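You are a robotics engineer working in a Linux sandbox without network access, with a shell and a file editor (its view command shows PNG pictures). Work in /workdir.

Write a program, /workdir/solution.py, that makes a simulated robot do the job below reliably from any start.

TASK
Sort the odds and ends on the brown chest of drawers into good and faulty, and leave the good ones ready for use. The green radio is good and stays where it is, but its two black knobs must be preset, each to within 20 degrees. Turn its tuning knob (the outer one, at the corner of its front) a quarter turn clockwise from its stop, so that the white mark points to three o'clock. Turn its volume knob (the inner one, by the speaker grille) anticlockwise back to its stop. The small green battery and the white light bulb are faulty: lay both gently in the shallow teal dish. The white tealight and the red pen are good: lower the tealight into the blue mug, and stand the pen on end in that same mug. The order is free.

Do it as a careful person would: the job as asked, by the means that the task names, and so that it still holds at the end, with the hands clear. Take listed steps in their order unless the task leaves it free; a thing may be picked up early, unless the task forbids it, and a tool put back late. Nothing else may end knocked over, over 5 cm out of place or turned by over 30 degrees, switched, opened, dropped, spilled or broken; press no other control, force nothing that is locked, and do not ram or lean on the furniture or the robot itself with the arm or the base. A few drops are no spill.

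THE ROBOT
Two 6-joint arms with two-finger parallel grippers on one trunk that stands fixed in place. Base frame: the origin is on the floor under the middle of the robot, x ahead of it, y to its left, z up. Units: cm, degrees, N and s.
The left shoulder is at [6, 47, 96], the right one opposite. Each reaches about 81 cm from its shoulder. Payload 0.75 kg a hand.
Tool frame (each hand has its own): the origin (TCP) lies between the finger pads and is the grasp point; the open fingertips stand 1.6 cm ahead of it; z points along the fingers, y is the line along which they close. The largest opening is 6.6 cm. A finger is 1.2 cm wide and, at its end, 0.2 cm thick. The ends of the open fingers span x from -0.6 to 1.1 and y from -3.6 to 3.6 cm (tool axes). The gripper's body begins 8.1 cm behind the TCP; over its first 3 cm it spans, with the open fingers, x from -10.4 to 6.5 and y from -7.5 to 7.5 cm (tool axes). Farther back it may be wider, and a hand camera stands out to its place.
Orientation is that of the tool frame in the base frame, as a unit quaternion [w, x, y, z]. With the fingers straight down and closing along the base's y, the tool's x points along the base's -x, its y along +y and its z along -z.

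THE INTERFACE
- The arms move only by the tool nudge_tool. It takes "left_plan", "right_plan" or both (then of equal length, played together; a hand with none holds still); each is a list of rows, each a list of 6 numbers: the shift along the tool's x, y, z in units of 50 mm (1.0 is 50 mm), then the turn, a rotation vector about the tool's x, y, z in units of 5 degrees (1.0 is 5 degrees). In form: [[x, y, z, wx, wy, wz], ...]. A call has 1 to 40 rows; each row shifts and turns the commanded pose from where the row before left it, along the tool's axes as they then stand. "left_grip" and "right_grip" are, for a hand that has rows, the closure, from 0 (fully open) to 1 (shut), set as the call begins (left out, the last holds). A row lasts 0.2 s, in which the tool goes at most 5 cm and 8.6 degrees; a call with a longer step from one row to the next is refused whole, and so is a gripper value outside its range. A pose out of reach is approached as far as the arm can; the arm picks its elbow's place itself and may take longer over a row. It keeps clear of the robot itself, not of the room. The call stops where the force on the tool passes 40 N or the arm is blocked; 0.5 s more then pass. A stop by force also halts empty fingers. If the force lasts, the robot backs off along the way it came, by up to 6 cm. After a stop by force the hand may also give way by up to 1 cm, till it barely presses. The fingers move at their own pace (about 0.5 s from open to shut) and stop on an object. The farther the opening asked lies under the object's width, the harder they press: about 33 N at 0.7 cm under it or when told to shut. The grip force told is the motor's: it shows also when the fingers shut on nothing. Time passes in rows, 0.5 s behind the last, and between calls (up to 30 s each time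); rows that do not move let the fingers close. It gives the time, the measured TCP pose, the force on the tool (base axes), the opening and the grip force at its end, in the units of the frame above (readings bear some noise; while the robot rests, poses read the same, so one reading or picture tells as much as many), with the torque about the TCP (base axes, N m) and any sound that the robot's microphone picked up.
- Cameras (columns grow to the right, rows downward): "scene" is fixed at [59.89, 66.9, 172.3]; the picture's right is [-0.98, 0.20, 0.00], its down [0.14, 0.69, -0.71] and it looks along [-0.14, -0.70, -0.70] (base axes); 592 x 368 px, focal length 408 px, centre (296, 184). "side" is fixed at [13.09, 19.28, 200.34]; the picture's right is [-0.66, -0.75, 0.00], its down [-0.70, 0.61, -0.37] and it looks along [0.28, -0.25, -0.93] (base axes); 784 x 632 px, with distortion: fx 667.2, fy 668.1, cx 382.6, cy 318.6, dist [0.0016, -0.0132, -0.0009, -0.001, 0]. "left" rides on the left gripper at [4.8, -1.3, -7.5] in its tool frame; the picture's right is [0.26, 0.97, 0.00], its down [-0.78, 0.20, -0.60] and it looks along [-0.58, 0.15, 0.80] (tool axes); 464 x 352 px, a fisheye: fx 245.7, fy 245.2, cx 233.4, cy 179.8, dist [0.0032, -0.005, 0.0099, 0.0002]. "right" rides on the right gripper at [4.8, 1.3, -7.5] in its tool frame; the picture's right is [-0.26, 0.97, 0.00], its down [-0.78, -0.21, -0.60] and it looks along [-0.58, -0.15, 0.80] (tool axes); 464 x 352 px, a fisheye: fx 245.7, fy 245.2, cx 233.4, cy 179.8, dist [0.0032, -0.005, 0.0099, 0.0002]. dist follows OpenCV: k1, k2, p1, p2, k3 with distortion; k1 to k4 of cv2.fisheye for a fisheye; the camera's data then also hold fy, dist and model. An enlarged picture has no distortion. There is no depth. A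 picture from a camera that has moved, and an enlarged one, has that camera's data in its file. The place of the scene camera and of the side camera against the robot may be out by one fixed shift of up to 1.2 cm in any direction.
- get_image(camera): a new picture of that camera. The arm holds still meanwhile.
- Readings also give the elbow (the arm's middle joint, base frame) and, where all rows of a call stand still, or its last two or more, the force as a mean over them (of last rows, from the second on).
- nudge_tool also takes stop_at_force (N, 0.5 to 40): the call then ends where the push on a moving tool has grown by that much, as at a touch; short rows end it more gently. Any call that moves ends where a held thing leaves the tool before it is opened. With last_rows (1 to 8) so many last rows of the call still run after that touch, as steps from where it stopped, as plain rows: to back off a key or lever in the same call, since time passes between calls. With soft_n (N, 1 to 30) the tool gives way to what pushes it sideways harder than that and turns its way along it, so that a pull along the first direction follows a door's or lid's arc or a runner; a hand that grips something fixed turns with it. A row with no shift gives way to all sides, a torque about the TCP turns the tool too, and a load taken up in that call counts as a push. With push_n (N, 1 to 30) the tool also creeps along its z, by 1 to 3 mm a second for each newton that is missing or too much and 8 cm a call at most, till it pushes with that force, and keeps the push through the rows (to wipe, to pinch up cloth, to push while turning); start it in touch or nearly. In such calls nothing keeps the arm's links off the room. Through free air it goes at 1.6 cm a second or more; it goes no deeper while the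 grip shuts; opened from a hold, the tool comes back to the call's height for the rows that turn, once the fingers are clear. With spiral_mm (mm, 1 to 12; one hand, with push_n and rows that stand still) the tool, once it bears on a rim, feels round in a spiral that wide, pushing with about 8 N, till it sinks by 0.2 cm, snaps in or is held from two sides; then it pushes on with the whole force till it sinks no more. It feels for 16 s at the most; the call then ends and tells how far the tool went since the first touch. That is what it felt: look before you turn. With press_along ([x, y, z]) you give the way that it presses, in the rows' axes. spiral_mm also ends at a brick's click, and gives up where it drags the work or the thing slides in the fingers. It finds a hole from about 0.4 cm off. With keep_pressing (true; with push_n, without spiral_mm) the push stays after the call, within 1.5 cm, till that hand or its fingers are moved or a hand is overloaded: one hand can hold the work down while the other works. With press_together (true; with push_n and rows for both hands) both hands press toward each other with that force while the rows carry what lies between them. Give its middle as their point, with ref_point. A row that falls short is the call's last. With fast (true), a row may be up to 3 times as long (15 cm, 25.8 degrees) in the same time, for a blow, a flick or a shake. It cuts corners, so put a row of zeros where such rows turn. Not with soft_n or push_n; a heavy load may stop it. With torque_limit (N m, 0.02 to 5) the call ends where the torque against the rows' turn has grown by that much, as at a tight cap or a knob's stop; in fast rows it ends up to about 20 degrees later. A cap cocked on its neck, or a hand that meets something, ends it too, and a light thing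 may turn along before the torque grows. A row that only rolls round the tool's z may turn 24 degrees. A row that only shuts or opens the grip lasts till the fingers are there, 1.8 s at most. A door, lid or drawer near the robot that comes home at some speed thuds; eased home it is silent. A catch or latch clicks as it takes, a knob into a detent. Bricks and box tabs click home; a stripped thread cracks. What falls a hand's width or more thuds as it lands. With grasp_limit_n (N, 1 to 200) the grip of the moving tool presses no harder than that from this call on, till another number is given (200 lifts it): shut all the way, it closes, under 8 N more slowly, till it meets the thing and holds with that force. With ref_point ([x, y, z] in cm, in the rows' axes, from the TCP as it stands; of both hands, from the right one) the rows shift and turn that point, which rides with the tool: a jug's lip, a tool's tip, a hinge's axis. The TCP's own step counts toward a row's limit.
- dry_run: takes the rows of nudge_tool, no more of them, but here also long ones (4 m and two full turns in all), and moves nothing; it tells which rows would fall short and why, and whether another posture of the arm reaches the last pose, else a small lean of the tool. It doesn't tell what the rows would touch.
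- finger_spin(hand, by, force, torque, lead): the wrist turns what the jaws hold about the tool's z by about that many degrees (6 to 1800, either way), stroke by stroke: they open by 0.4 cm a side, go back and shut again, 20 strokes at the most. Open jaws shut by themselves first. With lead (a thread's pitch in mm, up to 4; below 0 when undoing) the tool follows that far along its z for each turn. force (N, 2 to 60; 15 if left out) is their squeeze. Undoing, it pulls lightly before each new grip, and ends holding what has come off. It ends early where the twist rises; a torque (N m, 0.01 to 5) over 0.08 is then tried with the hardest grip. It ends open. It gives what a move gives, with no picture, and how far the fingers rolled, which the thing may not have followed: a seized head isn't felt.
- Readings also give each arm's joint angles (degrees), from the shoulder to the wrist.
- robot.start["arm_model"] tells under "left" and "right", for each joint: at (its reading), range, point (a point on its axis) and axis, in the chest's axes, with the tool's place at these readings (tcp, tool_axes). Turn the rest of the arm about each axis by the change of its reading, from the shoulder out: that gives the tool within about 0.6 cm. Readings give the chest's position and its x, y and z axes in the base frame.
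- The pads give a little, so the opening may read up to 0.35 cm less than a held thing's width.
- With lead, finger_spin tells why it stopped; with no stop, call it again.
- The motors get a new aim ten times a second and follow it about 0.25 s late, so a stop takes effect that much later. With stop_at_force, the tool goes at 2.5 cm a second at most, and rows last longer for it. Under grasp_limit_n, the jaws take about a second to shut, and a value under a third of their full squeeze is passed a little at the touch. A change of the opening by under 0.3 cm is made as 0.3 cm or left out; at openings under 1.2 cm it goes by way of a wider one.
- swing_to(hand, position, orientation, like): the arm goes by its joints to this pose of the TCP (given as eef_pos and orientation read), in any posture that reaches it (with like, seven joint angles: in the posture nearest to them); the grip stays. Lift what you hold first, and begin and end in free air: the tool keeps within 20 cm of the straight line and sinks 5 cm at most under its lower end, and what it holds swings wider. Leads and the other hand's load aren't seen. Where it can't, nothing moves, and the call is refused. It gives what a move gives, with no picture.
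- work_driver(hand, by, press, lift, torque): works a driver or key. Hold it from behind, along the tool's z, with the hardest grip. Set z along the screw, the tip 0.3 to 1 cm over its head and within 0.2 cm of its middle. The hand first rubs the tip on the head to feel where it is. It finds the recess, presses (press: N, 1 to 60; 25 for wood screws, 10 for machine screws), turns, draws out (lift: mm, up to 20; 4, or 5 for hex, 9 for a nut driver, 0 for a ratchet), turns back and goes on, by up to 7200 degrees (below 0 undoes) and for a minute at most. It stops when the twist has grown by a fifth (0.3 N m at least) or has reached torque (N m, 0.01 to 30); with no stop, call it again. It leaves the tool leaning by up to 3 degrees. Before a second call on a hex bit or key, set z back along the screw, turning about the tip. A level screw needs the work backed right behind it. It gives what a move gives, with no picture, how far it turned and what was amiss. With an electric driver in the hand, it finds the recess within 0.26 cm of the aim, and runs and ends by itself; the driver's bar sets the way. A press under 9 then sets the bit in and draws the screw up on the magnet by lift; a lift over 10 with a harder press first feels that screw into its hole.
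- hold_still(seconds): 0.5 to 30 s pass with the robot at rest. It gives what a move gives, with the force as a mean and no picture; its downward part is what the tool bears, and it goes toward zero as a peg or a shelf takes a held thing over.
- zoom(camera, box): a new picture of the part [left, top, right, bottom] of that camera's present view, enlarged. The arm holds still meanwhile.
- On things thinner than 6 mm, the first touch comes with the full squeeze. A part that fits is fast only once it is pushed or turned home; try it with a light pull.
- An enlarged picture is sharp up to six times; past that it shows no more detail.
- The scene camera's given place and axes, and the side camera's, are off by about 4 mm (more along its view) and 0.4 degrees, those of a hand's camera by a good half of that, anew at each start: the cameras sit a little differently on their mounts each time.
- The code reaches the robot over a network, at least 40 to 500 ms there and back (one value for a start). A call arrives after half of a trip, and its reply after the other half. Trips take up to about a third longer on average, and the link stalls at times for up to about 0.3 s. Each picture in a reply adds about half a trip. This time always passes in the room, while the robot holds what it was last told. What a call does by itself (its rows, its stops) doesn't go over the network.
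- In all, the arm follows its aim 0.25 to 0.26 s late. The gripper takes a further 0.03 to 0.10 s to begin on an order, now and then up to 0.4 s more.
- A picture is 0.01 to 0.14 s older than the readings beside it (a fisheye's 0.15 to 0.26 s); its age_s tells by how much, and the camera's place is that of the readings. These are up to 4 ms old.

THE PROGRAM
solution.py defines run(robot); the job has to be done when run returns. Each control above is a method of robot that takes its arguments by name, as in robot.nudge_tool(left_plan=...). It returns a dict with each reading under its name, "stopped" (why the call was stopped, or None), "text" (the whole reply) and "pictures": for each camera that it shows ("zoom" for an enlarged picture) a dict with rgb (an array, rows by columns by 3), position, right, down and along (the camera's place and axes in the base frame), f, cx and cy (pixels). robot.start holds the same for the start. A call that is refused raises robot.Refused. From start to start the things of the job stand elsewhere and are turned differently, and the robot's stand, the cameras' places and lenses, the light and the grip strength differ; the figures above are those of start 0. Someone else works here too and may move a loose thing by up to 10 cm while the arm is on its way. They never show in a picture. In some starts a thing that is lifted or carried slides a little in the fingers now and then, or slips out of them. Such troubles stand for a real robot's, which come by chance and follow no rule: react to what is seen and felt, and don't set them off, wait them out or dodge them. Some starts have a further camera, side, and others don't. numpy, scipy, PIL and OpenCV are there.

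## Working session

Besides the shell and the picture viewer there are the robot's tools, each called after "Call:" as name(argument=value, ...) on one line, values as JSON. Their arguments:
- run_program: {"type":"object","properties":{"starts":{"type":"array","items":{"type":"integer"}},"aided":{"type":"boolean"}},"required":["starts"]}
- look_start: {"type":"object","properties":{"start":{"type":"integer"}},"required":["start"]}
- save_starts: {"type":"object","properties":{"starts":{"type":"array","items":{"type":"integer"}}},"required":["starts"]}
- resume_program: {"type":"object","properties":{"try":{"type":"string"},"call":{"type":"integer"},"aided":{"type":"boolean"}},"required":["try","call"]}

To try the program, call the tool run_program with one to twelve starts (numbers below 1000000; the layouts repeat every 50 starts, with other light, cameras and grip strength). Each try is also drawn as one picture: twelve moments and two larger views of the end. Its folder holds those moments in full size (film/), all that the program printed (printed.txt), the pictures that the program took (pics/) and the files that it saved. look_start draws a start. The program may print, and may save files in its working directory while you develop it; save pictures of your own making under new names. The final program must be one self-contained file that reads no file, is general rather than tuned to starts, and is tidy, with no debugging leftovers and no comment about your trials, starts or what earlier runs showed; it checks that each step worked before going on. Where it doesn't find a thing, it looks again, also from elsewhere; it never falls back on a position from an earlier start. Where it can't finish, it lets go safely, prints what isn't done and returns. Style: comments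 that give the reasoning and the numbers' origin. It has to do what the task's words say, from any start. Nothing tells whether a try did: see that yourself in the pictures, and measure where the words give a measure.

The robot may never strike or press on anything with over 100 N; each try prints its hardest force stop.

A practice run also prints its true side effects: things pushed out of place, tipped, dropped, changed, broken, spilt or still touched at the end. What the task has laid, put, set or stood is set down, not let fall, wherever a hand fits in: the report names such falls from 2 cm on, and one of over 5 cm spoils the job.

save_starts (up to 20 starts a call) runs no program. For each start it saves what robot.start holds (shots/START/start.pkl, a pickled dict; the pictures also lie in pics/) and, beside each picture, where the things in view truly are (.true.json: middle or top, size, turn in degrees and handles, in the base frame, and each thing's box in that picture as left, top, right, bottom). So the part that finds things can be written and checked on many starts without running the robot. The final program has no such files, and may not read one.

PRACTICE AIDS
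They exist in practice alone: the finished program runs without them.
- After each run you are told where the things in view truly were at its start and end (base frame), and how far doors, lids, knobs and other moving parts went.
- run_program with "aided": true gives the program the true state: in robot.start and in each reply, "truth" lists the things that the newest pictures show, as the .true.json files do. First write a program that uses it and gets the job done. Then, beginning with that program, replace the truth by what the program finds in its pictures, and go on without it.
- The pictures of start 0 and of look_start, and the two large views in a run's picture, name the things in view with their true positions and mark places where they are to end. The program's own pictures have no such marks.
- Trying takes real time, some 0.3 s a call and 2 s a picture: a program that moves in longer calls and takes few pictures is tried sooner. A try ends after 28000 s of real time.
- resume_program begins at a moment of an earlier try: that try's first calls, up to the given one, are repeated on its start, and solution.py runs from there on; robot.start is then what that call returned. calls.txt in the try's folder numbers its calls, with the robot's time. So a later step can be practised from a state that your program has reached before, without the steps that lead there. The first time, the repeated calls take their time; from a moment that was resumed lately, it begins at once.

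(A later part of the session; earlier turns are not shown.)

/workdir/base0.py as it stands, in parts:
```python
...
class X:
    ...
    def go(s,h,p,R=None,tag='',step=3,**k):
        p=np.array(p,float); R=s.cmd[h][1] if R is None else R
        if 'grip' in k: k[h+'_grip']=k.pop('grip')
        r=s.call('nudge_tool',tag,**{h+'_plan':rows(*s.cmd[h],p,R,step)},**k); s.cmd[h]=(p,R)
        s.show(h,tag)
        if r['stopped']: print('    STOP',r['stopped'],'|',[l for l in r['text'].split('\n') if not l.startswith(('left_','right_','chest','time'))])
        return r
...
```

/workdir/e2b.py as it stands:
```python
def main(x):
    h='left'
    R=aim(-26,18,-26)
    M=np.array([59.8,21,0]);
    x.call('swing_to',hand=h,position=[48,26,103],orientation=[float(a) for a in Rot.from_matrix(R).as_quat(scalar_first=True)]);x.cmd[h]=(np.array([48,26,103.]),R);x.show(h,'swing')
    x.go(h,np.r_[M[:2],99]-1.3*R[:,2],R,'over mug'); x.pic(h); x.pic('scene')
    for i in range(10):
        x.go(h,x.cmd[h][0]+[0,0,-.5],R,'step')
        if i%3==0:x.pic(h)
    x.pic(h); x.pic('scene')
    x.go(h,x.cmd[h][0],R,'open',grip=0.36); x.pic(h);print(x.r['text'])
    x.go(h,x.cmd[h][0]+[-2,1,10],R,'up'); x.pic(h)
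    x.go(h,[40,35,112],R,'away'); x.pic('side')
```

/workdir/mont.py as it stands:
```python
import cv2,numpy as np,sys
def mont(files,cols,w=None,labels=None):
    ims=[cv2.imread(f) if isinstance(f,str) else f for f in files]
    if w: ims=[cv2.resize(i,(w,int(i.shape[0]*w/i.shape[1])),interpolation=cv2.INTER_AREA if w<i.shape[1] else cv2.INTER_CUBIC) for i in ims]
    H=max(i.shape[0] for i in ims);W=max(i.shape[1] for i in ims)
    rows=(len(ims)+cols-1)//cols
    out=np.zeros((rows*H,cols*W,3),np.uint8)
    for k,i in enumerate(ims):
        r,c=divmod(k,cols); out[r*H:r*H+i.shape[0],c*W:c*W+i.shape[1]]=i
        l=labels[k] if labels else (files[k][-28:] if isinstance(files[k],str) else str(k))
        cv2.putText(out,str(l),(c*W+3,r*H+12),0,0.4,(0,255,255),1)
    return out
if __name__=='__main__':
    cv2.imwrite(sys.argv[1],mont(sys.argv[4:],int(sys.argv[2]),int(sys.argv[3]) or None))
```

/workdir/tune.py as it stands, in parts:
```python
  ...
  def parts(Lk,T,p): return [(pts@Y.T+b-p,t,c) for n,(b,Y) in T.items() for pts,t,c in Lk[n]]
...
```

View /workdir/v/a.png

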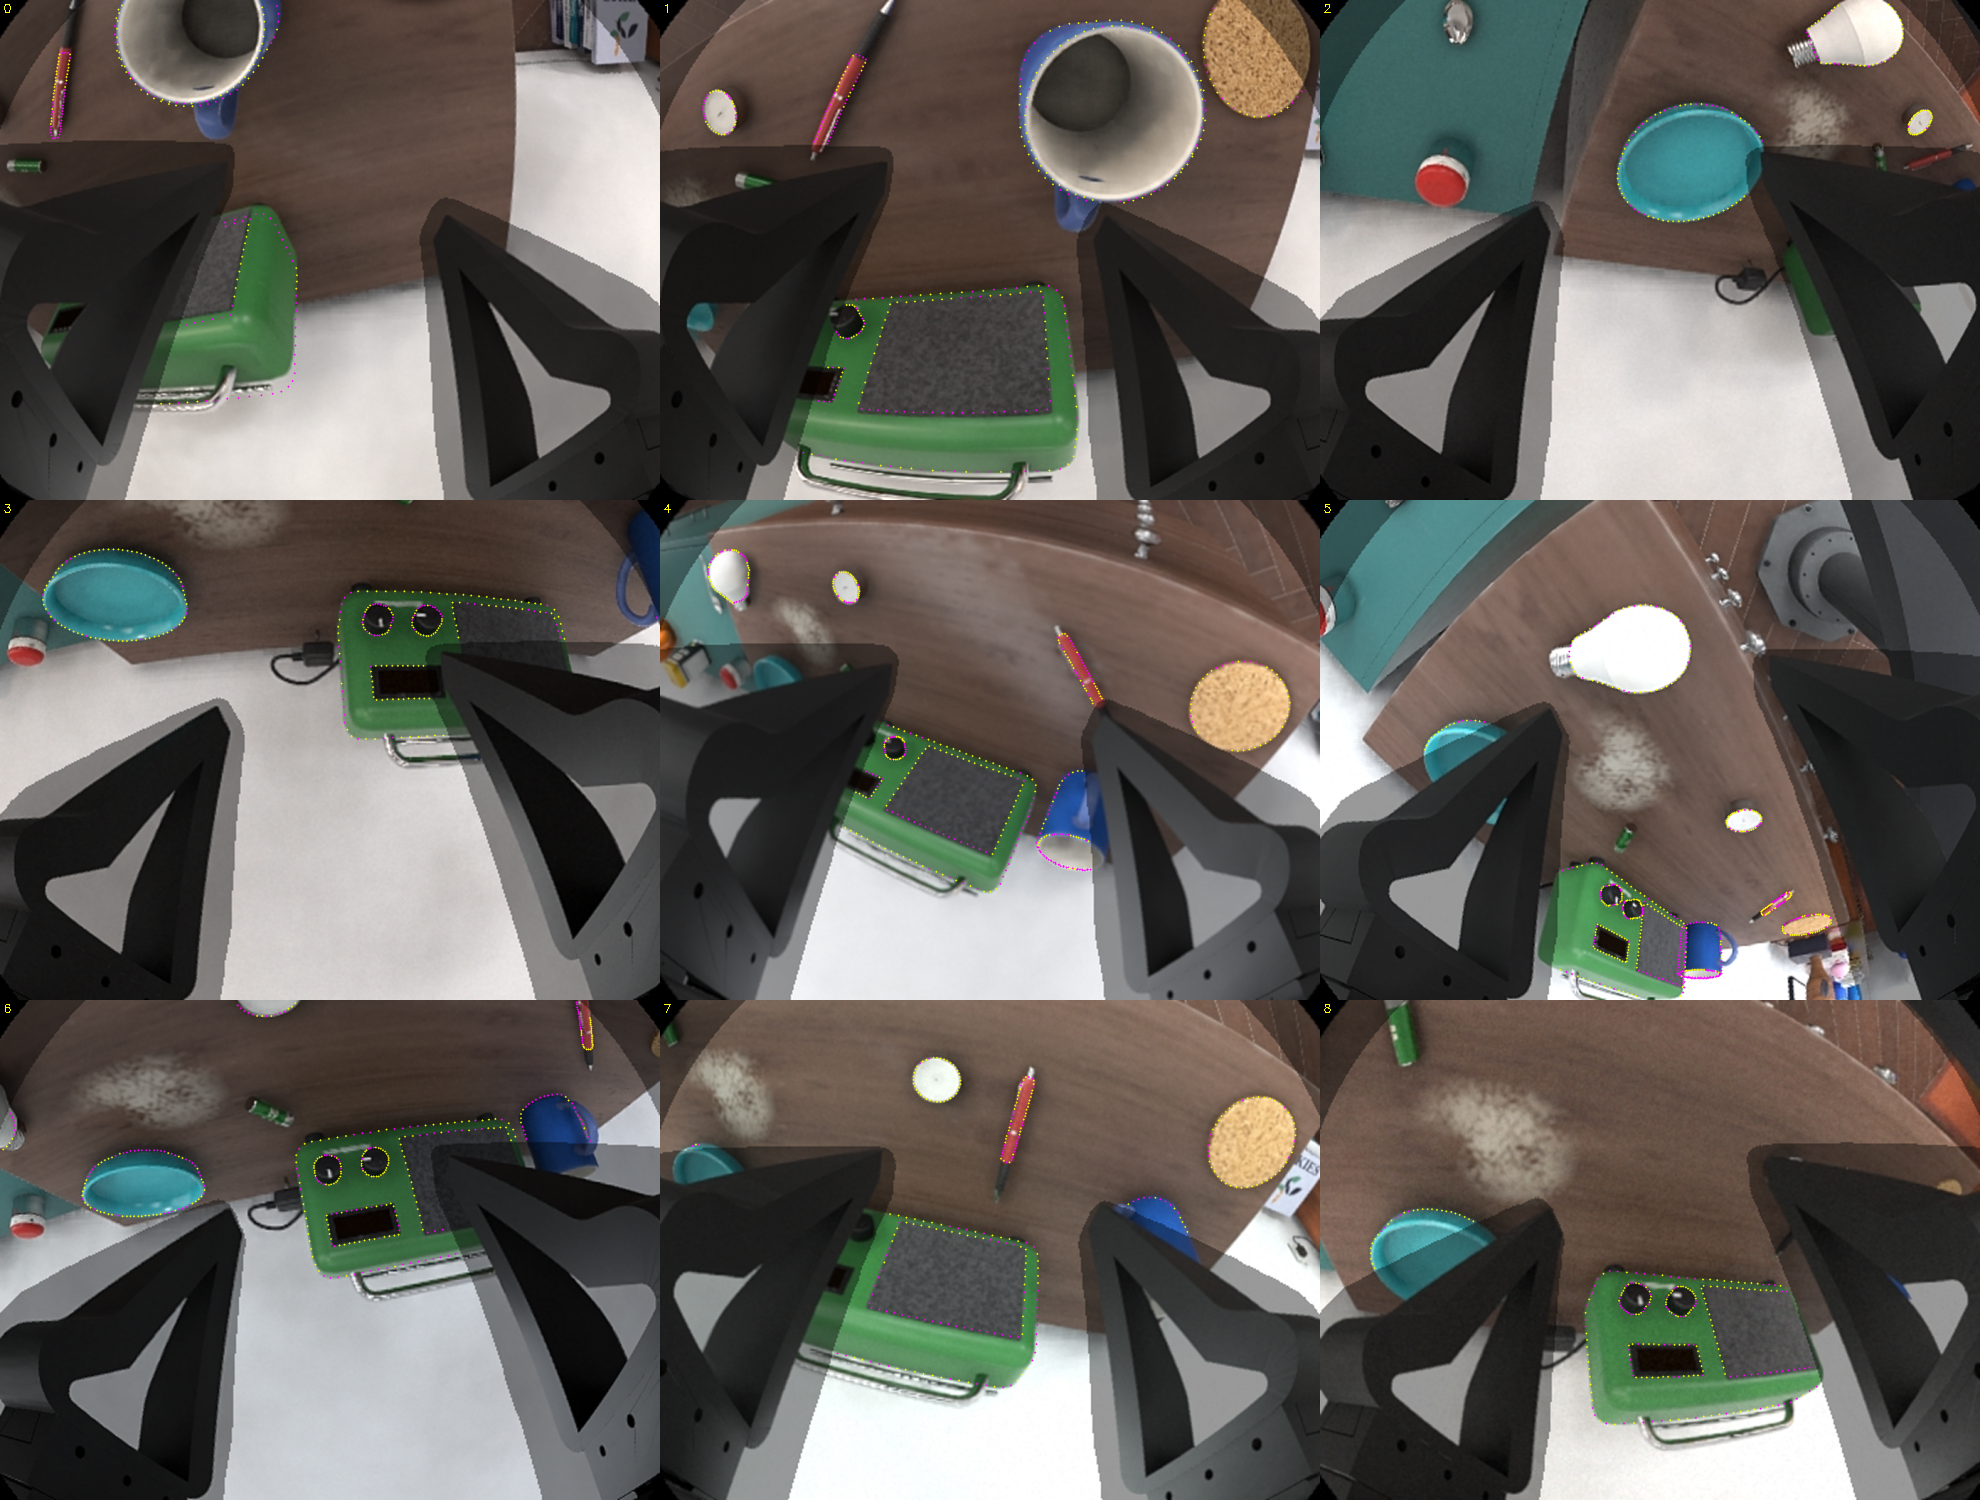

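```bash
cd /workdir && cat > src/a_head.py <<'EOF'
"""Sort the odds and ends on the chest of drawers and preset the radio's knobs.

Things are found by their colour and measured by fitting their outlines. One
Kalman filter holds their places together with the errors of the arms' readings
and of the cameras, so every picture also calibrates the robot. Grasps and
routes are searched against simple solids of the things and of the hand. Each
step is checked by sight or by the grip's opening and repeated if it failed.

Units are cm, degrees and N; poses are 4 x 4 matrices in the base frame.
"""
from collections import namedtuple
from itertools import product

import cv2
import numpy as np

# -------------------------------------------------------------------- geometry

UP = np.array([0.0, 0.0, 1.0])
DOWN = np.diag([-1.0, 1.0, -1.0])   # tool axes with the fingers straight down


def rot(vector):
    """Rotation matrix of a rotation vector."""
    return cv2.Rodrigues(np.radians(np.asarray(vector, float)))[0]


def rotvec(matrix):
    return np.degrees(cv2.Rodrigues(np.ascontiguousarray(matrix))[0][:, 0])


def rot_x(angle):
    return rot([angle, 0, 0])


def rot_y(angle):
    return rot([0, angle, 0])


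def rot_z(angle):
    return rot([0, 0, angle])


def heading(angle):
    return rot_z(angle)[:, 0]


def bearing(vector):
    return np.degrees(np.arctan2(vector[1], vector[0]))


def wrap(angle):
    return (angle + 180.0) % 360.0 - 180.0


def length(vectors):
    return np.linalg.norm(vectors, axis=-1)


def unit(vectors):
    return vectors / (length(vectors)[..., None] + 1e-9)


def frame(position, axes=np.eye(3)):
    pose = np.eye(4)
    pose[:3, :3], pose[:3, 3] = axes, position
    return pose


def origin(pose):
    return pose[:3, 3]


def invert(pose):
    return frame(-origin(pose) @ pose[:3, :3], pose[:3, :3].T)


def apply(pose, points):
    return np.asarray(points) @ pose[:3, :3].T + origin(pose)


def shifted(pose, shift):
    return frame(origin(pose) + shift, pose[:3, :3])


def nudged(pose, change):
    """The pose shifted by change[:3] and turned about its origin by change[3:]."""
    return frame(origin(pose) + change[:3], rot(change[3:]) @ pose[:3, :3])


def difference(pose, base):
    """The change that nudges base into pose."""
    return np.concatenate([origin(pose) - origin(base), rotvec(pose[:3, :3] @ base[:3, :3].T)])


def line(start, end, step=1.0):
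    """Poses from start to end, at most step cm and 3 * step degrees apart."""
    change = difference(end, start)
    count = 1 + int(max(length(change[:3]), length(change[3:]) / 3) / step)
    return [nudged(start, change * (k + 1) / count) for k in range(count)]


def block(xs, ys, zs):
    return np.array(list(product(xs, ys, zs)), float)


def lathe(axis, profile, centre=(0, 0, 0), count=48):
    """Points on a solid of revolution; profile lists (place along the axis, radius)."""
    axis = np.array(axis, float)
    across = unit(np.cross(axis, [0.1, 0.9, 0.4]))
    angles = np.linspace(0, 2 * np.pi, count, endpoint=False)[:, None]
    ring = np.cos(angles) * across + np.sin(angles) * np.cross(axis, across)
    return np.concatenate([centre + axis * s + ring * r for s, r in profile])


def arc(radius, first, last, count):
    """Profile of a ball between two latitudes."""
    angles = np.radians(np.linspace(first, last, count))
    return list(zip(radius * np.sin(angles), radius * np.cos(angles)))


EOF
cat > src/b_things.py <<'EOF'
# ------------------------------------------------------------------ the things
# Sizes were measured by fitting outlines to the hand cameras' pictures. A
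# thing's origin lies on what it stands on, its x axis along its length.

TABLE = 86.0                            # height of the chest's top
TEALIGHT_R, TEALIGHT_H = 1.88, 1.5
BATTERY_R = 0.7
PEN_R, PEN_TIP, PEN_BUTTON = 0.5, 9.25, -4.95   # ends, from the red barrel's middle
GLOBE_R, BULB_MIDDLE = 2.9, -2.3        # the bulb's origin is under its globe
BULB_AXIS = rot_y(-13)[:, 0]            # it rests on its cap, 13 degrees off level
MUG_R, MUG_BORE, MUG_H, MUG_FLOOR = 3.95, 3.5, 9.5, 0.7
DISH_R, DISH_FLAT, DISH_H, DISH_FLOOR = 7.2, 5.8, 3.1, 0.8
KNOB_R, KNOB_LENGTH = 1.28, 1.55
# The radio's origin is under the middle of its front; its x axis points into it.
KNOBS = {"tuning": np.array([0, -9.9, 5.6]), "volume": np.array([0, -5.2, 5.6])}

# parts: convex pieces as (points, the tone that sets them off, outline samples);
# level, area: height and size (cm2) of the thing's patch of colour;
# turns: the headings to try for it (None: the long axis of that patch).
Look = namedtuple("Look", "parts level area turns")

RADIO_BODY = (block((1.6, 6.8), (-11.15, 11.15), (2.9, 13.65))[:, None]
              + lathe(UP, arc(1.7, -90, 90, 7), count=12)).reshape(-1, 3)
RADIO_PARTS = [(RADIO_BODY, "green", 90),
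               (block([-0.1], (-10.88, -4.28), (9.94, 13.05)), "black", 40),    # display
               (block([-0.1], (-1.97, 11.09), (3.0, 13.4)), "black", 50)]       # grille
RADIO_PARTS += [(lathe([-1, 0, 0], [(0, KNOB_R), (1.45, KNOB_R)], pivot), "black", 36)
                for pivot in KNOBS.values()]
BULB_PROFILE = [(-5.13, 1.5), (-1.16, 2.92), (3.02, 0)] + arc(GLOBE_R, -10, 75, 10)

# Big things come first: they fix the camera's pose for the small ones.
LOOKS = {
    "radio": Look(RADIO_PARTS, 9.0, 330, (-15, 0, 15)),
    "dish": Look([(lathe(UP, [(0, 5.3), (1, 6.65), (2.9, DISH_R)]), "teal", 80)], 2.2, 170, [0]),
    "mug": Look([(lathe(UP, [(0, 3.3), (1, 3.7), (9.3, 4.0)]), "blue", 50),
                 (lathe(UP, [(MUG_H, 3.8)]), "white", 60)], 5.0, 35, [0]),
    "coaster": Look([(lathe(UP, [(0, 4.96), (0.6, 4.96)]), "cork", 50)], 0.5, 80, [0]),
    "bulb": Look([(lathe(BULB_AXIS, BULB_PROFILE, UP * GLOBE_R), "white", 60)],
                 2.7, 42, range(0, 360, 30)),
    "tealight": Look([(lathe(UP, [(TEALIGHT_H, TEALIGHT_R)]), "white", 40)], TEALIGHT_H, 11, [0]),
    "pen": Look([(lathe([1, 0, 0], [(-4, 0.35), (-3.5, PEN_R), (4, PEN_R)], UP * PEN_R),
                  "red", 60)], PEN_R, 8, None),
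    "battery": Look([(lathe([1, 0, 0], [(-1.95, BATTERY_R), (1.95, BATTERY_R)], UP * BATTERY_R),
                      "green", 40)], BATTERY_R, 6, None),
}

# Solids to keep clear of: a box between two corners, padded all round. A
# "round" one is given in (radius, 0, height), which makes it a disc or a ring.
Solid = namedtuple("Solid", "low high pad round", defaults=(0.0, False))

SOLIDS = {
    "radio": [Solid((1.5, -11.4, 1.5), (7.1, 11.4, 13.9), 1.5),
              Solid((3.3, -10, 15), (7.5, 10, 19.2))],              # handle and aerial
    "dish": [Solid((6.7, 0, 0), (DISH_R, 0, DISH_H), round=True)],
    "mug": [Solid((MUG_BORE, 0, 0), (MUG_R, 0, MUG_H), round=True),
            Solid((4.4, -0.3, 2.2), (7.2, 0.3, 8.3), 0.5)],         # handle
    "coaster": [Solid((0, 0, 0), (5, 0, 0.6), round=True)],
    "bulb": [Solid((-0.8, 0, GLOBE_R), (0, 0, GLOBE_R), GLOBE_R),
             Solid((-6, 0, 1.4), (-3, 0, 1.9), 1.6)],
    "tealight": [Solid((0, 0, 0), (TEALIGHT_R, 0, TEALIGHT_H), round=True)],
    "pen": [Solid((PEN_BUTTON + PEN_R, 0, PEN_R), (PEN_TIP - PEN_R, 0, PEN_R), PEN_R)],
    "battery": [Solid((-2.3, 0, BATTERY_R), (2.3, 0, BATTERY_R), BATTERY_R)],
}
WALL = Solid((16, -200, -100), (50, 200, 200))      # behind the radio, in its frame
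# The lower cabinet to the right of the chest, with a lid over what stands on it.
NEXT_DOOR = Solid((-8, -200, -100), (50, -58, 18))


def solid_distance(solids, pose, points):
    """Distance of each point from the solids at that pose; below 0 inside."""
    local = (points - origin(pose)) @ pose[:3, :3]
    nearest = np.full(local.shape[:-1], np.inf)
    for solid in solids:
        at = local
        if solid.round:
            at = local * [0, 0, 1] + length(local[..., :2])[..., None] * [1, 0, 0]
        beyond = np.maximum(solid.low - at, at - solid.high)
        nearest = np.minimum(nearest, length(np.maximum(beyond, 0)) - solid.pad)
    return nearest


EOF
cat > src/c_kin.py <<'EOF'
# ------------------------------------------------------------ the robot's shape
# Lengths and ranges are those of robot.start["arm_model"]. The joints are
# waist, shoulder, elbow, forearm roll, wrist bend and wrist spin.

HANDS = ("left", "right")
SHOULDERS = {"left": np.array([6.0, 47.0, 96.0]), "right": np.array([6.0, -47.0, 96.0])}
UPPER_ARM, CRANK, FOREARM, WRIST_TO_TCP = 30.585, 11.23, 30.0, 20.0
# The ranges keep a few degrees from the stops, and well away from a straight
# elbow (11) or wrist (0), where small moves of the tool need large ones of joints.
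JOINT_LOW = np.array([-120, -95, 33, -165, 14, -168])
JOINT_HIGH = np.array([120, 64, 165, 165, 121, 168])
OPEN, FINGERTIP = 6.6, 1.6


def forward(hand, joints):
    """Pose of the tool at these joint angles."""
    waist = rot_z(joints[0])
    forearm = waist @ rot_y(joints[1] + joints[2])
    axes = forearm @ rot_z(joints[3]) @ rot_y(joints[4]) @ rot_z(joints[5])
    elbow = SHOULDERS[hand] + UPPER_ARM * (waist @ rot_y(joints[1] + CRANK))[:, 2]
    return frame(elbow + FOREARM * forearm[:, 2] + WRIST_TO_TCP * axes[:, 2], axes)


def inverse(hand, pose):
    """Joint angles for a pose, elbow up; out of reach the elbow comes out straight."""
    wrist = origin(pose) - WRIST_TO_TCP * pose[:3, 2] - SHOULDERS[hand]
    cosine = (wrist @ wrist - UPPER_ARM ** 2 - FOREARM ** 2) / (2 * UPPER_ARM * FOREARM)
    fold = np.arccos(np.clip(cosine, -1, 1))
    pitch = (np.arctan2(np.hypot(wrist[0], wrist[1]), wrist[2])
             - np.arctan2(FOREARM * np.sin(fold), UPPER_ARM + FOREARM * np.cos(fold)))
    waist, pitch, fold = bearing(wrist), np.degrees(pitch), np.degrees(fold)
    rest = (rot_z(waist) @ rot_y(pitch + fold)).T @ pose[:3, :3]
    return np.array([waist, pitch - CRANK, fold + CRANK, bearing(rest[:2, 2]),
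                     np.degrees(np.arccos(np.clip(rest[2, 2], -1, 1))),
                     bearing((-rest[2, 0], rest[2, 1]))])


def finger(side, width, depths):
    """Corners of a finger at these depths behind its tip (tool axes).

    From the hand cameras' pictures: a pyramid that starts at 1.2 x 0.2 cm and
    grows outward by 0.45 and to each side by 0.38 per cm, up to 5.6 x 2.6 cm.
    """
    points = []
    for depth in depths:
        half, thick = min(0.6 + 0.38 * depth, 2.8), min(0.15 + 0.45 * depth, 2.6)
        inner = min(0.09 * depth, 0.3)
        points.append(block((-half, 0, half), side * (width / 2 + np.array([inner, thick])),
                            [FINGERTIP - depth]))
    return np.concatenate(points)


EOF
cat > src/d_view.py <<'EOF'
# -------------------------------------------------------------------- pictures

# Each tone is high on its thing and low on what lies round it. The factors
# make a typical edge a step of 30 to 80.
TONES = {
    "white": lambda r, g, b: 0.5 * np.minimum(np.minimum(r, g), b),
    "green": lambda r, g, b: g - np.maximum(r, b),
    "black": lambda r, g, b: np.maximum(r, b) - g,      # against the radio's green
    "teal": lambda r, g, b: 0.5 * ((g + b) / 2 - r),
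    "blue": lambda r, g, b: 0.6 * (b - (r + g) / 2),
    "red": lambda r, g, b: 0.7 * (r - g),
    "cork": lambda r, g, b: 0.4 * (r + g) - 0.3 * b,
}

# Points of an outline (base frame), their pixels and outward normals there.
Rim = namedtuple("Rim", "points pixels normals tone")


def sample(image, pixels, border=cv2.BORDER_REPLICATE):
    grid = np.float32(np.clip(np.atleast_2d(pixels), -9, 9999))
    grid = grid.reshape(-1, grid.shape[-2], 2)
    values = cv2.remap(image, grid[..., 0], grid[..., 1], cv2.INTER_LINEAR, borderMode=border)
    return values.reshape(np.shape(pixels)[:-1])


class View:
    """A picture, with pose as the best guess of where its camera truly stood."""

    def __init__(self, picture):
        self.channels = cv2.split(cv2.GaussianBlur(np.float32(picture["rgb"]), (0, 0), 0.6))
        self.given = self.pose = camera_pose(picture)
        self.focal = np.array([picture["f"], picture.get("fy", picture["f"])])
        self.centre = np.array([picture["cx"], picture["cy"]])
        self.fisheye = picture.get("model") == "fisheye"
        self.distortion = picture.get("dist")
        self.tones = {}
        self.free = np.ones(self.channels[0].shape, np.float32)
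        if self.fisheye:    # the corners lie outside the lens's circle
            rows, columns = np.indices(self.free.shape)
            radius = np.hypot(columns - self.centre[0], rows - self.centre[1])
            self.free[radius > 1.06 * self.focal[0]] = 0

    def tone(self, name):
        if name not in self.tones:
            self.tones[name] = TONES[name](*self.channels)
        return self.tones[name]

    def project(self, points):
        local = (points - origin(self.pose)) @ self.pose[:3, :3]
        across, depth = local[..., :2], local[..., 2:]
        if self.fisheye:
            angle = np.arctan2(length(across)[..., None], depth)
            flat = unit(across) * angle * np.polyval([*self.distortion[::-1], 1], angle ** 2)
        else:
            flat = across / np.maximum(depth, 1e-3)
            if self.distortion is not None:
                k1, k2, p1, p2, k3 = self.distortion
                square = np.minimum(length(flat)[..., None] ** 2, 1)
                skew = 2 * (np.clip(flat, -1, 1) @ [p2, p1])[..., None]
                flat = flat * (np.polyval([k3, k2, k1, 1], square) + skew) + square * [p2, p1]
        return flat * self.focal + self.centre

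    def gradient(self, points):
        """Pixels moved per cm that the points move: shape (..., 2, 3)."""
        pixels = self.project(points)
        return np.stack([self.project(points + 0.01 * axis) - pixels for axis in np.eye(3)], -1) / 0.01

    def scale(self, point):
        """Pixels per cm at that point."""
        return self.focal[0] / length(point - origin(self.pose))

    def shows(self, pixels):
        return sample(self.free, pixels, cv2.BORDER_CONSTANT) > 0.99

    def read(self, tone, points):
        """The tone at these points, NaN where the picture doesn't show them."""
        pixels = self.project(points)
        return np.where(self.shows(pixels), sample(self.tone(tone), pixels), np.nan)

    def rim(self, points, tone, count):
        """Evenly spaced samples of the outline of a convex cloud of points."""
        rays = points - origin(self.pose)
        ahead = unit(unit(rays).mean(0))
        across = unit(np.cross(ahead, [0.3, 0.5, 0.1]))
        flat = rays @ np.array([across, np.cross(ahead, across)]).T
        flat /= np.maximum(rays @ ahead, 0.1)[:, None]
        hull = cv2.convexHull(np.float32(flat * 1000), returnPoints=False)[:, 0]
        hull = np.append(hull, hull[0])
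        run = np.append(0, np.cumsum(length(np.diff(flat[hull], axis=0))))
        marks = (np.arange(count) + 0.5) / count * run[-1]
        edge = np.stack([np.interp(marks, run, points[hull, k]) for k in range(3)], 1)
        pixels = self.project(edge)
        normals = unit(np.roll(pixels, -1, 0) - np.roll(pixels, 1, 0))[:, ::-1] * [1, -1]
        if np.sum((pixels - pixels.mean(0)) * normals) < 0:
            normals = -normals
        return Rim(edge, pixels, normals, tone)

    def rims(self, name, pose):
        return [self.rim(apply(pose, points), *rest) for points, *rest in LOOKS[name].parts]

    def cover(self, points):
        """Ignore the part of the picture behind these points, and 5 pixels more."""
        polygon = [np.int32(np.clip(self.rim(points, None, 120).pixels, -3000, 3000))]
        cv2.fillPoly(self.free, polygon, 0)
        cv2.polylines(self.free, polygon, True, 0, 10)


def camera_pose(picture):
    return frame(picture["position"], np.array([picture[k] for k in ("right", "down", "along")]).T)


def find_patches(view, name):
    """Places (x, y, heading) of patches with about the thing's colour and area.

    The picture is laid out flat at the thing's height over all that the arms
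    can reach. Several thresholds are tried, as the light differs.
    """
    look, cell = LOOKS[name], 0.25
    xs, ys = np.arange(18, 84, cell), np.arange(-62, 60, cell)
    grid = np.stack(np.broadcast_arrays(xs[:, None], ys, TABLE + look.level), -1)
    plan = view.read(look.parts[0][1], grid)
    if np.isnan(plan).all():
        return []
    plan = np.nan_to_num(plan - np.nanpercentile(plan, 35))
    found = []
    for threshold in (14, 22, 33, 48, 66):
        mask = cv2.morphologyEx(np.uint8(plan > threshold), cv2.MORPH_CLOSE, np.ones((3, 3)))
        count, labels, stats, _ = cv2.connectedComponentsWithStats(mask)
        misfit = np.abs(np.log(stats[:, cv2.CC_STAT_AREA] * cell ** 2 / look.area))
        for label in np.flatnonzero(misfit[1:] < (2.2 if name == "mug" else 1.3)) + 1:
            points = grid[labels == label][:, :2]
            long_axis = np.linalg.eigh(np.cov(points.T))[1][:, 1]
            rank = misfit[label] - plan[labels == label].mean() / 40
            found.append((rank, *points.mean(0), bearing(long_axis)))
    places = []
    for _, *place in sorted(found):
        if all(length(np.subtract(place, other)[:2]) > 1.5 for other in places):
            places.append(place)
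    return places[:6]


def snap(view, name, pose, spread, radius):
    """Slide the thing's outline up to radius cm onto the strongest steps in tone.

    Returns their strength and the pose changed in the way most likely under
    the covariance spread.
    """
    reach = radius * view.scale(origin(pose))
    step = max(1.0, reach / 12)
    ticks = np.arange(-int(reach / step), int(reach / step) + 1) * step
    shifts = np.stack(np.meshgrid(ticks, ticks), -1).reshape(-1, 1, 2)
    scores, rims = 0, view.rims(name, pose)
    for rim in rims:
        pixels, gap = rim.pixels[::2] + shifts, rim.normals[::2] * (step + 0.7)
        fall = sample(view.tone(rim.tone), pixels - gap) - sample(view.tone(rim.tone), pixels + gap)
        scores = scores + (np.clip(fall, -10, 40) * view.shows(pixels)).mean(1)
    middle = rims[0].points.mean(0)
    moves = pixel_jacobian(view.gradient(middle), middle - origin(pose))
    gain = spread @ moves.T @ np.linalg.inv(moves @ spread @ moves.T + 0.1 * np.eye(2))
    return scores.max(), nudged(pose, gain @ shifts[scores.argmax(), 0])


def pixel_jacobian(gradient, levers):
    """Extend pixels per cm of shift by pixels per degree of turn."""
    return np.concatenate([gradient, np.radians(np.cross(levers, gradient))], -1)


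def find_edges(view, rim, reach):
    """Offset (pixels) and height of the best fall in tone along each normal."""
    half = int(2 * reach) + 6
    offsets = np.arange(-half, half + 1) / 2
    lines = rim.pixels[:, None] + offsets[:, None] * rim.normals[:, None]
    slope = np.arange(1, 6) * np.exp(-np.arange(1, 6) ** 2 / 12)
    kernel = np.float32([np.r_[slope[::-1], 0, -slope] / slope.sum()])
    fall = cv2.filter2D(sample(view.tone(rim.tone), lines), -1, kernel)
    shown = cv2.erode(np.uint8(view.shows(lines)), np.ones((1, 9))) > 0
    best = (fall * shown * np.exp(-0.5 * (offsets / reach) ** 2))[:, 6:-6].argmax(1) + 6
    rows = np.arange(len(best))
    before, peak, after = (fall[rows, best + k] for k in (-1, 0, 1))
    between = (before - after) / np.minimum(2 * (before - 2 * peak + after), -1e-6)
    is_peak = (peak >= before) & (peak >= after) & shown[rows, best]
    return offsets[best] + np.clip(between, -0.5, 0.5) / 2, peak * is_peak, shown[:, half]


# shown: share of the outline in view; match: share of that which lies on an
# edge; contrast: median step there; surprise: squared Mahalanobis distance.
Fit = namedtuple("Fit", "pose covariance shown match contrast surprise")


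def fit_outline(view, name, expected, spread, start, hidden):
    """Most likely pose of a thing, given its edges and the pose that was expected."""
    scale = view.scale(origin(start))
    tolerance = 0.9 + 0.06 * scale      # a pixel of blur, and the shapes are good to 0.6 mm
    pose, prior = start, np.linalg.inv(spread)
    for reach in 1.5 + scale * np.array([0.7, 0.45, 0.25, 0.15, 0.1]):
        rims = view.rims(name, pose)
        points, pixels, normals = (np.concatenate(column) for column in list(zip(*rims))[:3])
        offsets, falls, shown = map(np.concatenate, zip(*[find_edges(view, r, reach) for r in rims]))
        if pose is start:
            unhidden = ~hidden(points)
        shown &= unhidden
        trust = np.clip((falls - 4) / 10, 0, 1) * shown
        gradient = np.einsum("nij,ni->nj", view.gradient(points), normals)
        jacobian = pixel_jacobian(gradient, points - origin(pose))
        change, errors = np.zeros(6), offsets
        for width in (reach / 2, reach / 4, reach / 6):
            # Robust weights; 2 tolerances per sample, as neighbours err alike.
            weights = trust / (1 + (errors / max(width, tolerance / 2)) ** 2) ** 2 / (2 * tolerance) ** 2
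            information = prior + jacobian.T @ (jacobian * weights[:, None])
            change = np.linalg.solve(information, jacobian.T @ (weights * offsets)
                                     - prior @ difference(pose, expected))
            errors = offsets - jacobian @ change
        pose = nudged(pose, change)
    good = (trust > 0.3) & (np.abs(errors) < tolerance)
    moved = difference(pose, expected)
    return Fit(pose, np.linalg.inv(information), shown.mean(), good.sum() / max(shown.sum(), 1),
               np.median(falls[good]) if good.any() else 0.0, moved @ prior @ moved)


EOF
cat > src/e_world.py <<'EOF'
# ------------------------------------------------------- what is known, and how well

# The hands lie up to 2 cm and 9 degrees from where they are read. Most of that
# acts like fixed offsets of the six joints (largest at the wrist) and of the
# arm's foot. About 0.3 cm and 1 degree remain, which change with the posture.
ARM_SPREAD = [1, 2, 2, 4, 4, 4] + [0.6] * 3
POSTURE_SPREAD = [0.3] * 3 + [1.0] * 3
CAMERA_SPREAD = [0.8] * 3 + [0.4] * 3   # the fixed cameras, from their data sheet
NEW_SPREAD = [6, 6, 40]                 # a thing just found: x, y, heading


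class World:
    """Kalman filter over the things' places and the errors of arms and cameras."""

    def __init__(self):
        spreads = {hand: ARM_SPREAD + POSTURE_SPREAD for hand in HANDS}
        spreads.update(scene=CAMERA_SPREAD, side=CAMERA_SPREAD)
        spreads.update({name: NEW_SPREAD for name in LOOKS})
        ends = np.cumsum([len(spread) for spread in spreads.values()])
        self.slots = {key: np.arange(end - len(spreads[key]), end) for key, end in zip(spreads, ends)}
        self.mean = np.zeros(ends[-1])
        self.covariance = np.diag(np.concatenate(list(spreads.values())) ** 2.0)
        self.looked_from = {hand: np.eye(4) for hand in HANDS}
        self.known = set()      # things whose place on the chest is known
        self.taken = set()      # things in a hand or in the mug, which aren't searched for
        self.handle_votes = np.zeros(36)
        self.tip_votes = 0.0

    # -- poses

    def pose(self, name, state=None):
        x, y, turn = (self.mean if state is None else state)[self.slots[name]]
        if name == "mug":
            turn = 10.0 * self.handle_votes.argmax()
        level = DISH_FLOOR if name != "dish" and self.in_dish((x, y)) else 0.0
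        return frame((x, y, TABLE + level), rot_z(turn))

    def place(self, name):
        return origin(self.pose(name))

    def in_dish(self, point):
        return "dish" in self.known and length(point[:2] - self.mean[self.slots["dish"]][:2]) < DISH_R - 0.7

    def posture_share(self, hand, pose):
        """How much of the posture's error at the last look still holds at this pose."""
        change = difference(pose, self.looked_from[hand])
        return np.exp(-(length(change[:3]) / 16) ** 2 - (length(change[3:]) / 40) ** 2)

    def tool(self, hand, joints, state=None):
        """True pose of the tool when the joints read so."""
        errors = (self.mean if state is None else state)[self.slots[hand]]
        pose = shifted(forward(hand, joints + errors[:6]), errors[6:9])
        return nudged(pose, self.posture_share(hand, pose) * errors[9:])

    def joints(self, hand, pose):
        """What the joints must read for the tool to be truly at this pose."""
        errors = self.mean[self.slots[hand]]
        pose = nudged(pose, -self.posture_share(hand, pose) * errors[9:])
        return inverse(hand, shifted(pose, -errors[6:9])) - errors[:6]

    def camera(self, camera, view, state=None):
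        """True pose of the camera that took this picture."""
        if camera in HANDS:
            return self.tool(camera, view.joints, state) @ view.mount
        return nudged(view.given, (self.mean if state is None else state)[self.slots[camera]])

    def hidden(self, view, points, name):
        """Which points lie behind another thing, seen from the camera."""
        rays = points[:, None] + unit(origin(view.pose) - points)[:, None] * np.arange(0.8, 24, 0.6)[:, None]
        rays[length(rays - points[:, None]) > length(origin(view.pose) - points)[:, None]] = 0
        behind = np.zeros(len(points), bool)
        for other in self.known & {"radio", "mug", "bulb", "dish"} - {name}:
            behind |= (solid_distance(SOLIDS[other], self.pose(other), rays) < 0.25).any(1)
        return behind

    # -- changes

    def loosen(self, name, shift, turn):
        """Allow for the thing having moved by about that much."""
        slot = self.slots[name]
        self.covariance[slot, slot] += np.square([shift, shift, turn])

    def put(self, name, pose):
        """Expect a thing where it was let go."""
        self.mean, self.covariance = self.afresh(name, (*origin(pose)[:2], bearing(pose[:, 0])), [0.6, 0.6, 8])
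        self.taken.discard(name)
        self.known.add(name)

    def afresh(self, name, place, spread):
        """Mean and covariance with all that was known of this thing replaced."""
        mean, covariance, slot = self.mean.copy(), self.covariance.copy(), self.slots[name]
        mean[slot] = place
        covariance[slot] = covariance[:, slot] = 0
        covariance[slot, slot] = np.square(spread)
        return mean, covariance

    def change_posture(self, hand, joints):
        """Let the posture's error fade by how far the hand went since its last look."""
        pose, slot = self.tool(hand, joints), self.slots[hand][9:]
        share = min(self.posture_share(hand, pose), 0.99)
        self.mean[slot] *= share
        self.covariance[slot] *= share
        self.covariance[:, slot] *= share
        self.covariance[slot, slot] += (1 - share ** 2) * np.square(POSTURE_SPREAD)
        self.looked_from[hand] = pose

    # -- pictures

    def absorb(self, camera, view):
        """Find the things in a picture and learn from them; returns those seen."""
        if camera in HANDS:
            self.change_posture(camera, view.joints)
        seen = set()
        for name in LOOKS:
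            view.pose = self.camera(camera, view)
            if name not in self.taken and self.sight(camera, view, name):
                seen.add(name)
        view.pose = self.camera(camera, view)
        if "mug" in seen:
            self.vote_on_handle(view)
        if "pen" in seen:
            self.vote_on_tip(view)
        return seen

    def sight(self, camera, view, name):
        """Look for a thing where it was and, unless it is plainly there, everywhere."""
        best, merit = None, 0.0
        if name in self.known:
            self.loosen(name, 0.03, 0.2)
            guess = self.expect(camera, view, name, self.mean, self.covariance)
            if view.shows(view.rims(name, guess.pose)[0].pixels).mean() > 0.1:
                radius = min(2.5 * np.sqrt(np.linalg.eigvalsh(guess.spread[:3, :3])[-1]), 6)
                fit = self.measure(view, name, guess, snap(view, name, guess.pose, guess.spread, radius)[1])
                if fit.shown > 0.3 and fit.match > 0.55 and fit.surprise < 22:
                    best, merit = (guess, fit), fit.match
        if merit < 0.8:
            for guess, fit in self.search(camera, view, name):
                if (fit.shown > 0.55 and fit.match > max(0.66, merit + 0.12) and fit.surprise < 14
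                        and fit.contrast > 12 and (best is None or fit.contrast > 0.8 * best[1].contrast)):
                    best, merit = (guess, fit), fit.match - 0.12
        if best is None:
            return False
        guess, fit = best
        if name == "pen" and guess.mean is not self.mean:
            self.tip_votes = 0.0
        gain = guess.covariance @ guess.jacobian.T @ np.linalg.inv(guess.spread)
        self.mean = guess.mean + gain @ difference(fit.pose, guess.pose)
        self.covariance = guess.covariance - gain @ (guess.spread - fit.covariance) @ gain.T
        self.covariance = (self.covariance + self.covariance.T) / 2
        self.known.add(name)
        return True

    def search(self, camera, view, name):
        """Fit the thing to the most promising patches of its colour."""
        look, starts = LOOKS[name], []
        middle = look.parts[0][0].mean(0) * [1, 1, 0]
        for x, y, long_axis in find_patches(view, name):
            if self.hidden(view, np.array([[x, y, TABLE + look.level]]), name)[0]:
                continue
            for turn in look.turns or [long_axis]:
                place = (x, y, 0) - rot_z(turn) @ middle
                guess = self.expect(camera, view, name, *self.afresh(name, (*place[:2], turn), NEW_SPREAD))
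                radius = 7 if name in ("radio", "mug", "dish") else 2
                starts.append((*snap(view, name, guess.pose, guess.spread, radius), guess))
        starts.sort(key=lambda start: -start[0])
        return [(guess, self.measure(view, name, guess, pose)) for _, pose, guess in starts[:3]]

    def measure(self, view, name, guess, start):
        return fit_outline(view, name, guess.pose, guess.spread, start,
                           lambda points: self.hidden(view, points, name))

    def expect(self, camera, view, name, mean, covariance):
        """Where the thing should appear under this belief, and how far off that may be."""
        pose = self.pose(name, mean)
        jacobian = np.zeros((6, len(mean)))
        jacobian[[0, 1, 5], self.slots[name]] = 1
        for index in self.slots[camera]:
            state = mean.copy()
            state[index] += 0.1
            apparent = view.pose @ invert(self.camera(camera, view, state)) @ pose
            jacobian[:, index] = difference(apparent, pose) / 0.1
        # Each sighting errs by itself: blur changes a thing's size and so its
        # distance by 2 %, and the shapes are good to 0.6 mm and a degree.
        ray = 0.02 * (origin(pose) - origin(view.pose))
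        noise = np.diag(np.square([0.06, 0.06, 0.06, 1.5, 1.5, 0.7]))
        noise[:3, :3] += np.outer(ray, ray)
        return Guess(mean, covariance, pose, jacobian, jacobian @ covariance @ jacobian.T + noise)

    def vote_on_handle(self, view):
        """The mug's handle is where blue shows beside its body."""
        loop = np.array([[5, 0, 8.1], [6.3, 0, 7.7], [7.1, 0, 6.5], [7, 0, 5], [6.1, 0, 3.5], [5, 0, 2.7]])
        place = self.place("mug")
        points = np.array([apply(frame(place, rot_z(turn)), loop) for turn in range(0, 360, 10)])
        body = np.float32(view.rims("mug", frame(place))[0].pixels)
        beside = [[cv2.pointPolygonTest(body, tuple(pixel), True) < -2 for pixel in row]
                  for row in view.project(points)]
        blue = np.nan_to_num(np.clip(view.read("blue", points) / 15, -1, 1))
        self.handle_votes = 0.8 * self.handle_votes + (blue * beside).sum(1)

    def vote_on_tip(self, view):
        """The pen's tip is at the end where the black grip follows the barrel."""
        along = np.linspace(4.8, 7, 8)[:, None]
        ends = [view.read("cork", apply(self.pose("pen"), sign * along * [1, 0, 0] + UP * PEN_R))
                for sign in (1, -1)]
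        beside = [view.read("cork", apply(self.pose("pen"), sign * along * [1, 0, 0] + [0, 1.8, 0]))
                  for sign in (1, -1)]
        darker = np.nan_to_num(np.clip(1 - np.divide(ends, np.maximum(beside, 1)), -0.1, 0.6) - 0.2)
        self.tip_votes += (darker[0] - darker[1]).mean() * view.scale(self.place("pen"))
        if self.tip_votes < 0:
            self.mean[self.slots["pen"][2]] += 180
            self.tip_votes *= -1


# A belief about the world, with the thing's pose under it, the derivative of
# that pose as the camera would see it, and its covariance.
Guess = namedtuple("Guess", "mean covariance pose jacobian spread")


EOF
cat > dev.py <<'EOF'
import pickle,glob,json,time,sys,os
from mont import mont
SRC=''.join(open(f).read() for f in sorted(glob.glob('/workdir/src/*.py')))
open('/tmp/all.py','w').write(SRC)
exec(compile(SRC,'/tmp/all.py','exec'))
np.set_printoptions(suppress=True,linewidth=200,precision=2)
from scipy.spatial.transform import Rotation as Rot
def rpose(r,h):
    q=r[h+'_orientation']; return frame(r[h+'_eef_pos'],Rot.from_quat([q[1],q[2],q[3],q[0]]).as_matrix())
def truths(lst):
    o={}
    for t in lst:
        n=t['name']
        if n=='mug' and 'top' in t: o['mug']=np.array([*t['top'][:2],t['yaw']]);continue
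        if 'centre' not in t: continue
        c=np.array(t['centre']);y=t.get('yaw',0)
        if n=='tealight' or n=='coaster':o[n]=np.r_[c[:2],0]
        if n=='teal dish':o['dish']=np.r_[c[:2],0]
        if n=='aa battery':o['battery']=np.r_[c[:2],y]
        if n=='pen':o['pen']=np.r_[(c-2.15*heading(y))[:2],y]
        if n=='light bulb':o['bulb']=np.r_[(c+2.32*heading(y))[:2],y]
        if n=='mug':o.setdefault('mug',np.r_[(c-1.85*heading(y))[:2],y])
        if 'tuning' in n:o['radio']=np.array([t['pivot'][0],t['pivot'][1]+9.9,0])
    return o
def shot_truth(s):
    return truths([t for f in glob.glob(f'/workdir/shots/{s}/pics/*.true.json') for t in json.load(open(f))['things']])
def overlay(view,w,seen,k=1.5):
    im=np.uint8(np.clip(cv2.merge(view.channels[::-1])*(0.6+.4*view.free[...,None]),0,255));im=cv2.resize(im,None,fx=k,fy=k,interpolation=cv2.INTER_CUBIC)
    for n in w.known:
        P=[r.pixels for r in view.rims(n,w.pose(n))]
        if n=='mug':P.append(view.project(apply(w.pose(n),[[7.5,0,6],[6,0,8],[6,0,3.3]])))
        if n=='pen':P.append(view.project(apply(w.pose(n),[[PEN_TIP,0,.5],[PEN_TIP-.3,0,.5]])))
        for u in np.concatenate(P):
            if abs(u).max()<5000: cv2.circle(im,tuple(np.int32((u+.5)*k)),1,(0,255,255) if n in seen else (255,0,255),-1)
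    return im
def mkview(pic,cam,mounts,width):
    v=View(pic)
    if cam in HANDS:
        v.mount=mounts[cam];tool=v.given@invert(v.mount);v.joints=inverse(cam,tool)
        for s in(1,-1): v.cover(apply(tool,finger(s,width,(0,5.6,9))))
    return v
def errs(w,T):
    o=[]
    for n in LOOKS:
        if n not in w.known:o.append(n[:4]+' ---');continue
        if n not in T: continue
        e=np.r_[w.place(n)[:2],bearing(w.pose(n)[:,0])]-T[n];e[2]=wrap(e[2]) if n!='battery' else wrap(2*e[2])/2
        o.append('%s %.1f %.1f'%(n[:4],e[0],e[1])+(' %.0f'%e[2] if n in('radio','mug','bulb','pen','battery') else ''))
    return ' | '.join(o)
EOF
cat > tv1.py <<'EOF'
exec(open('dev.py').read())
ims=[]
for s in map(int,sys.argv[2:] or range(20)):
    st=pickle.load(open(f'shots/{s}/start.pkl','rb'));T=shot_truth(s);w=World()
    mounts={h:invert(rpose(st,h))@camera_pose(st['pictures'][h]) for h in HANDS}
    for cam in sys.argv[1].split(','):
        t=time.time();v=mkview(st['pictures'][cam],cam,mounts,6.6);seen=w.absorb(cam,v)
        print(s,cam,len(seen),'%.1fs'%(time.time()-t),errs(w,T));ims.append(overlay(v,w,seen,1))
cv2.imwrite('v/a.png',mont(ims[:20],4,490))
EOF
python3 tv1.py scene
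```

```text
0 scene 4 0.4s radi --- | dish --- | mug --- | coas --- | bulb -0.4 -0.2 -2 | teal -0.4 0.1 | pen -0.5 -0.3 -3 | batt -0.5 -0.1 -1
1 scene 5 0.4s radi --- | dish --- | mug --- | coas 0.4 -0.1 | bulb -0.0 -0.5 3 | teal 0.2 -0.3 | pen 0.0 -0.5 -3 | batt 0.4 0.4 -0
2 scene 5 0.5s radi --- | dish 0.3 0.3 | mug --- | coas 0.6 1.0 | bulb 0.2 0.5 -1 | teal 0.5 0.8 | pen 0.5 0.5 -1 | batt ---
3 scene 5 0.4s radi --- | dish --- | mug -0.9 0.4 3 | coas --- | bulb -1.0 1.2 0 | teal -0.9 0.8 | pen -0.8 0.2 -1 | batt -1.6 1.2 -2
4 scene 5 0.4s radi --- | dish 0.1 -1.6 | mug --- | coas -0.4 -1.2 | bulb 0.0 -2.0 5 | teal -0.0 -1.5 | pen -0.2 -0.9 1 | batt ---
5 scene 5 0.3s radi --- | dish --- | mug --- | coas 0.4 -0.7 | bulb 1.0 -1.1 -0 | teal 0.6 -0.7 | pen 0.5 -0.5 0 | batt 1.1 -1.2 1
6 scene 6 0.3s radi --- | dish -0.6 -0.6 | mug --- | coas -0.5 -0.1 | bulb -0.7 -0.6 2 | teal -0.5 -0.1 | pen -0.5 -0.0 2 | batt -0.3 -0.6 -0
7 scene 4 0.4s radi --- | dish -0.9 -0.4 | mug --- | coas --- | bulb -0.7 -0.5 3 | teal -1.1 -0.6 | pen -1.2 -0.4 -3 | batt ---
8 scene 5 0.4s radi --- | dish --- | mug --- | coas -1.2 0.2 | bulb -1.1 0.0 3 | teal -1.1 0.2 | pen -1.2 0.0 -2 | batt -0.8 0.8 -0
9 scene 4 0.4s radi --- | dish --- | mug --- | coas 0.6 -0.5 | bulb 0.5 -0.9 2 | teal 0.5 -0.4 | pen 0.8 -0.8 -2 | batt ---
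10 scene 5 0.4s radi --- | dish --- | mug --- | coas -0.6 -0.1 | bulb -1.2 -0.4 1 | teal -0.9 -0.2 | pen -0.5 -0.2 -1 | batt -0.8 -0.5 -0
11 scene 6 0.4s radi --- | dish 0.4 0.3 | mug -0.2 0.7 0 | coas --- | bulb 0.3 0.1 4 | teal 0.2 0.3 | pen 0.4 0.1 0 | batt 21.0 -13.5 32
12 scene 4 0.4s radi --- | dish --- | mug --- | coas -0.8 -0.8 | bulb --- | teal -0.6 -0.9 | pen -0.7 -1.2 -0 | batt -1.1 -1.4 1
13 scene 4 0.5s radi --- | dish -1.2 0.3 | mug --- | coas --- | bulb -1.2 0.4 1 | teal -1.5 0.8 | pen -1.4 0.5 -0 | batt ---
14 scene 5 0.4s radi --- | dish --- | mug -0.1 0.5 -2 | coas 0.1 0.3 | bulb -0.1 0.3 2 | teal 0.1 0.5 | pen -0.2 0.3 -0 | batt ---
15 scene 3 0.4s radi --- | dish --- | mug --- | coas -0.8 -0.7 | bulb --- | teal -0.8 -0.6 | pen -0.8 -1.3 -1 | batt ---
16 scene 3 0.4s radi --- | dish --- | mug 0.0 1.0 -1 | coas --- | bulb --- | teal 0.3 1.0 | pen -0.1 0.6 -2 | batt ---
17 scene 4 0.4s radi --- | dish --- | mug --- | coas -0.5 -1.0 | bulb -0.7 -1.1 -1 | teal -0.6 -0.9 | pen -0.5 -0.8 0 | batt ---
18 scene 3 0.4s radi --- | dish --- | mug --- | coas --- | bulb 0.1 -1.3 -0 | teal 0.3 -0.4 | pen 0.3 -1.0 -1 | batt ---
19 scene 6 0.4s radi --- | dish 1.2 0.0 | mug --- | coas 1.1 -0.3 | bulb 1.3 -0.1 3 | teal 1.2 -0.1 | pen 1.3 0.0 -0 | batt 1.2 -0.4 0
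```

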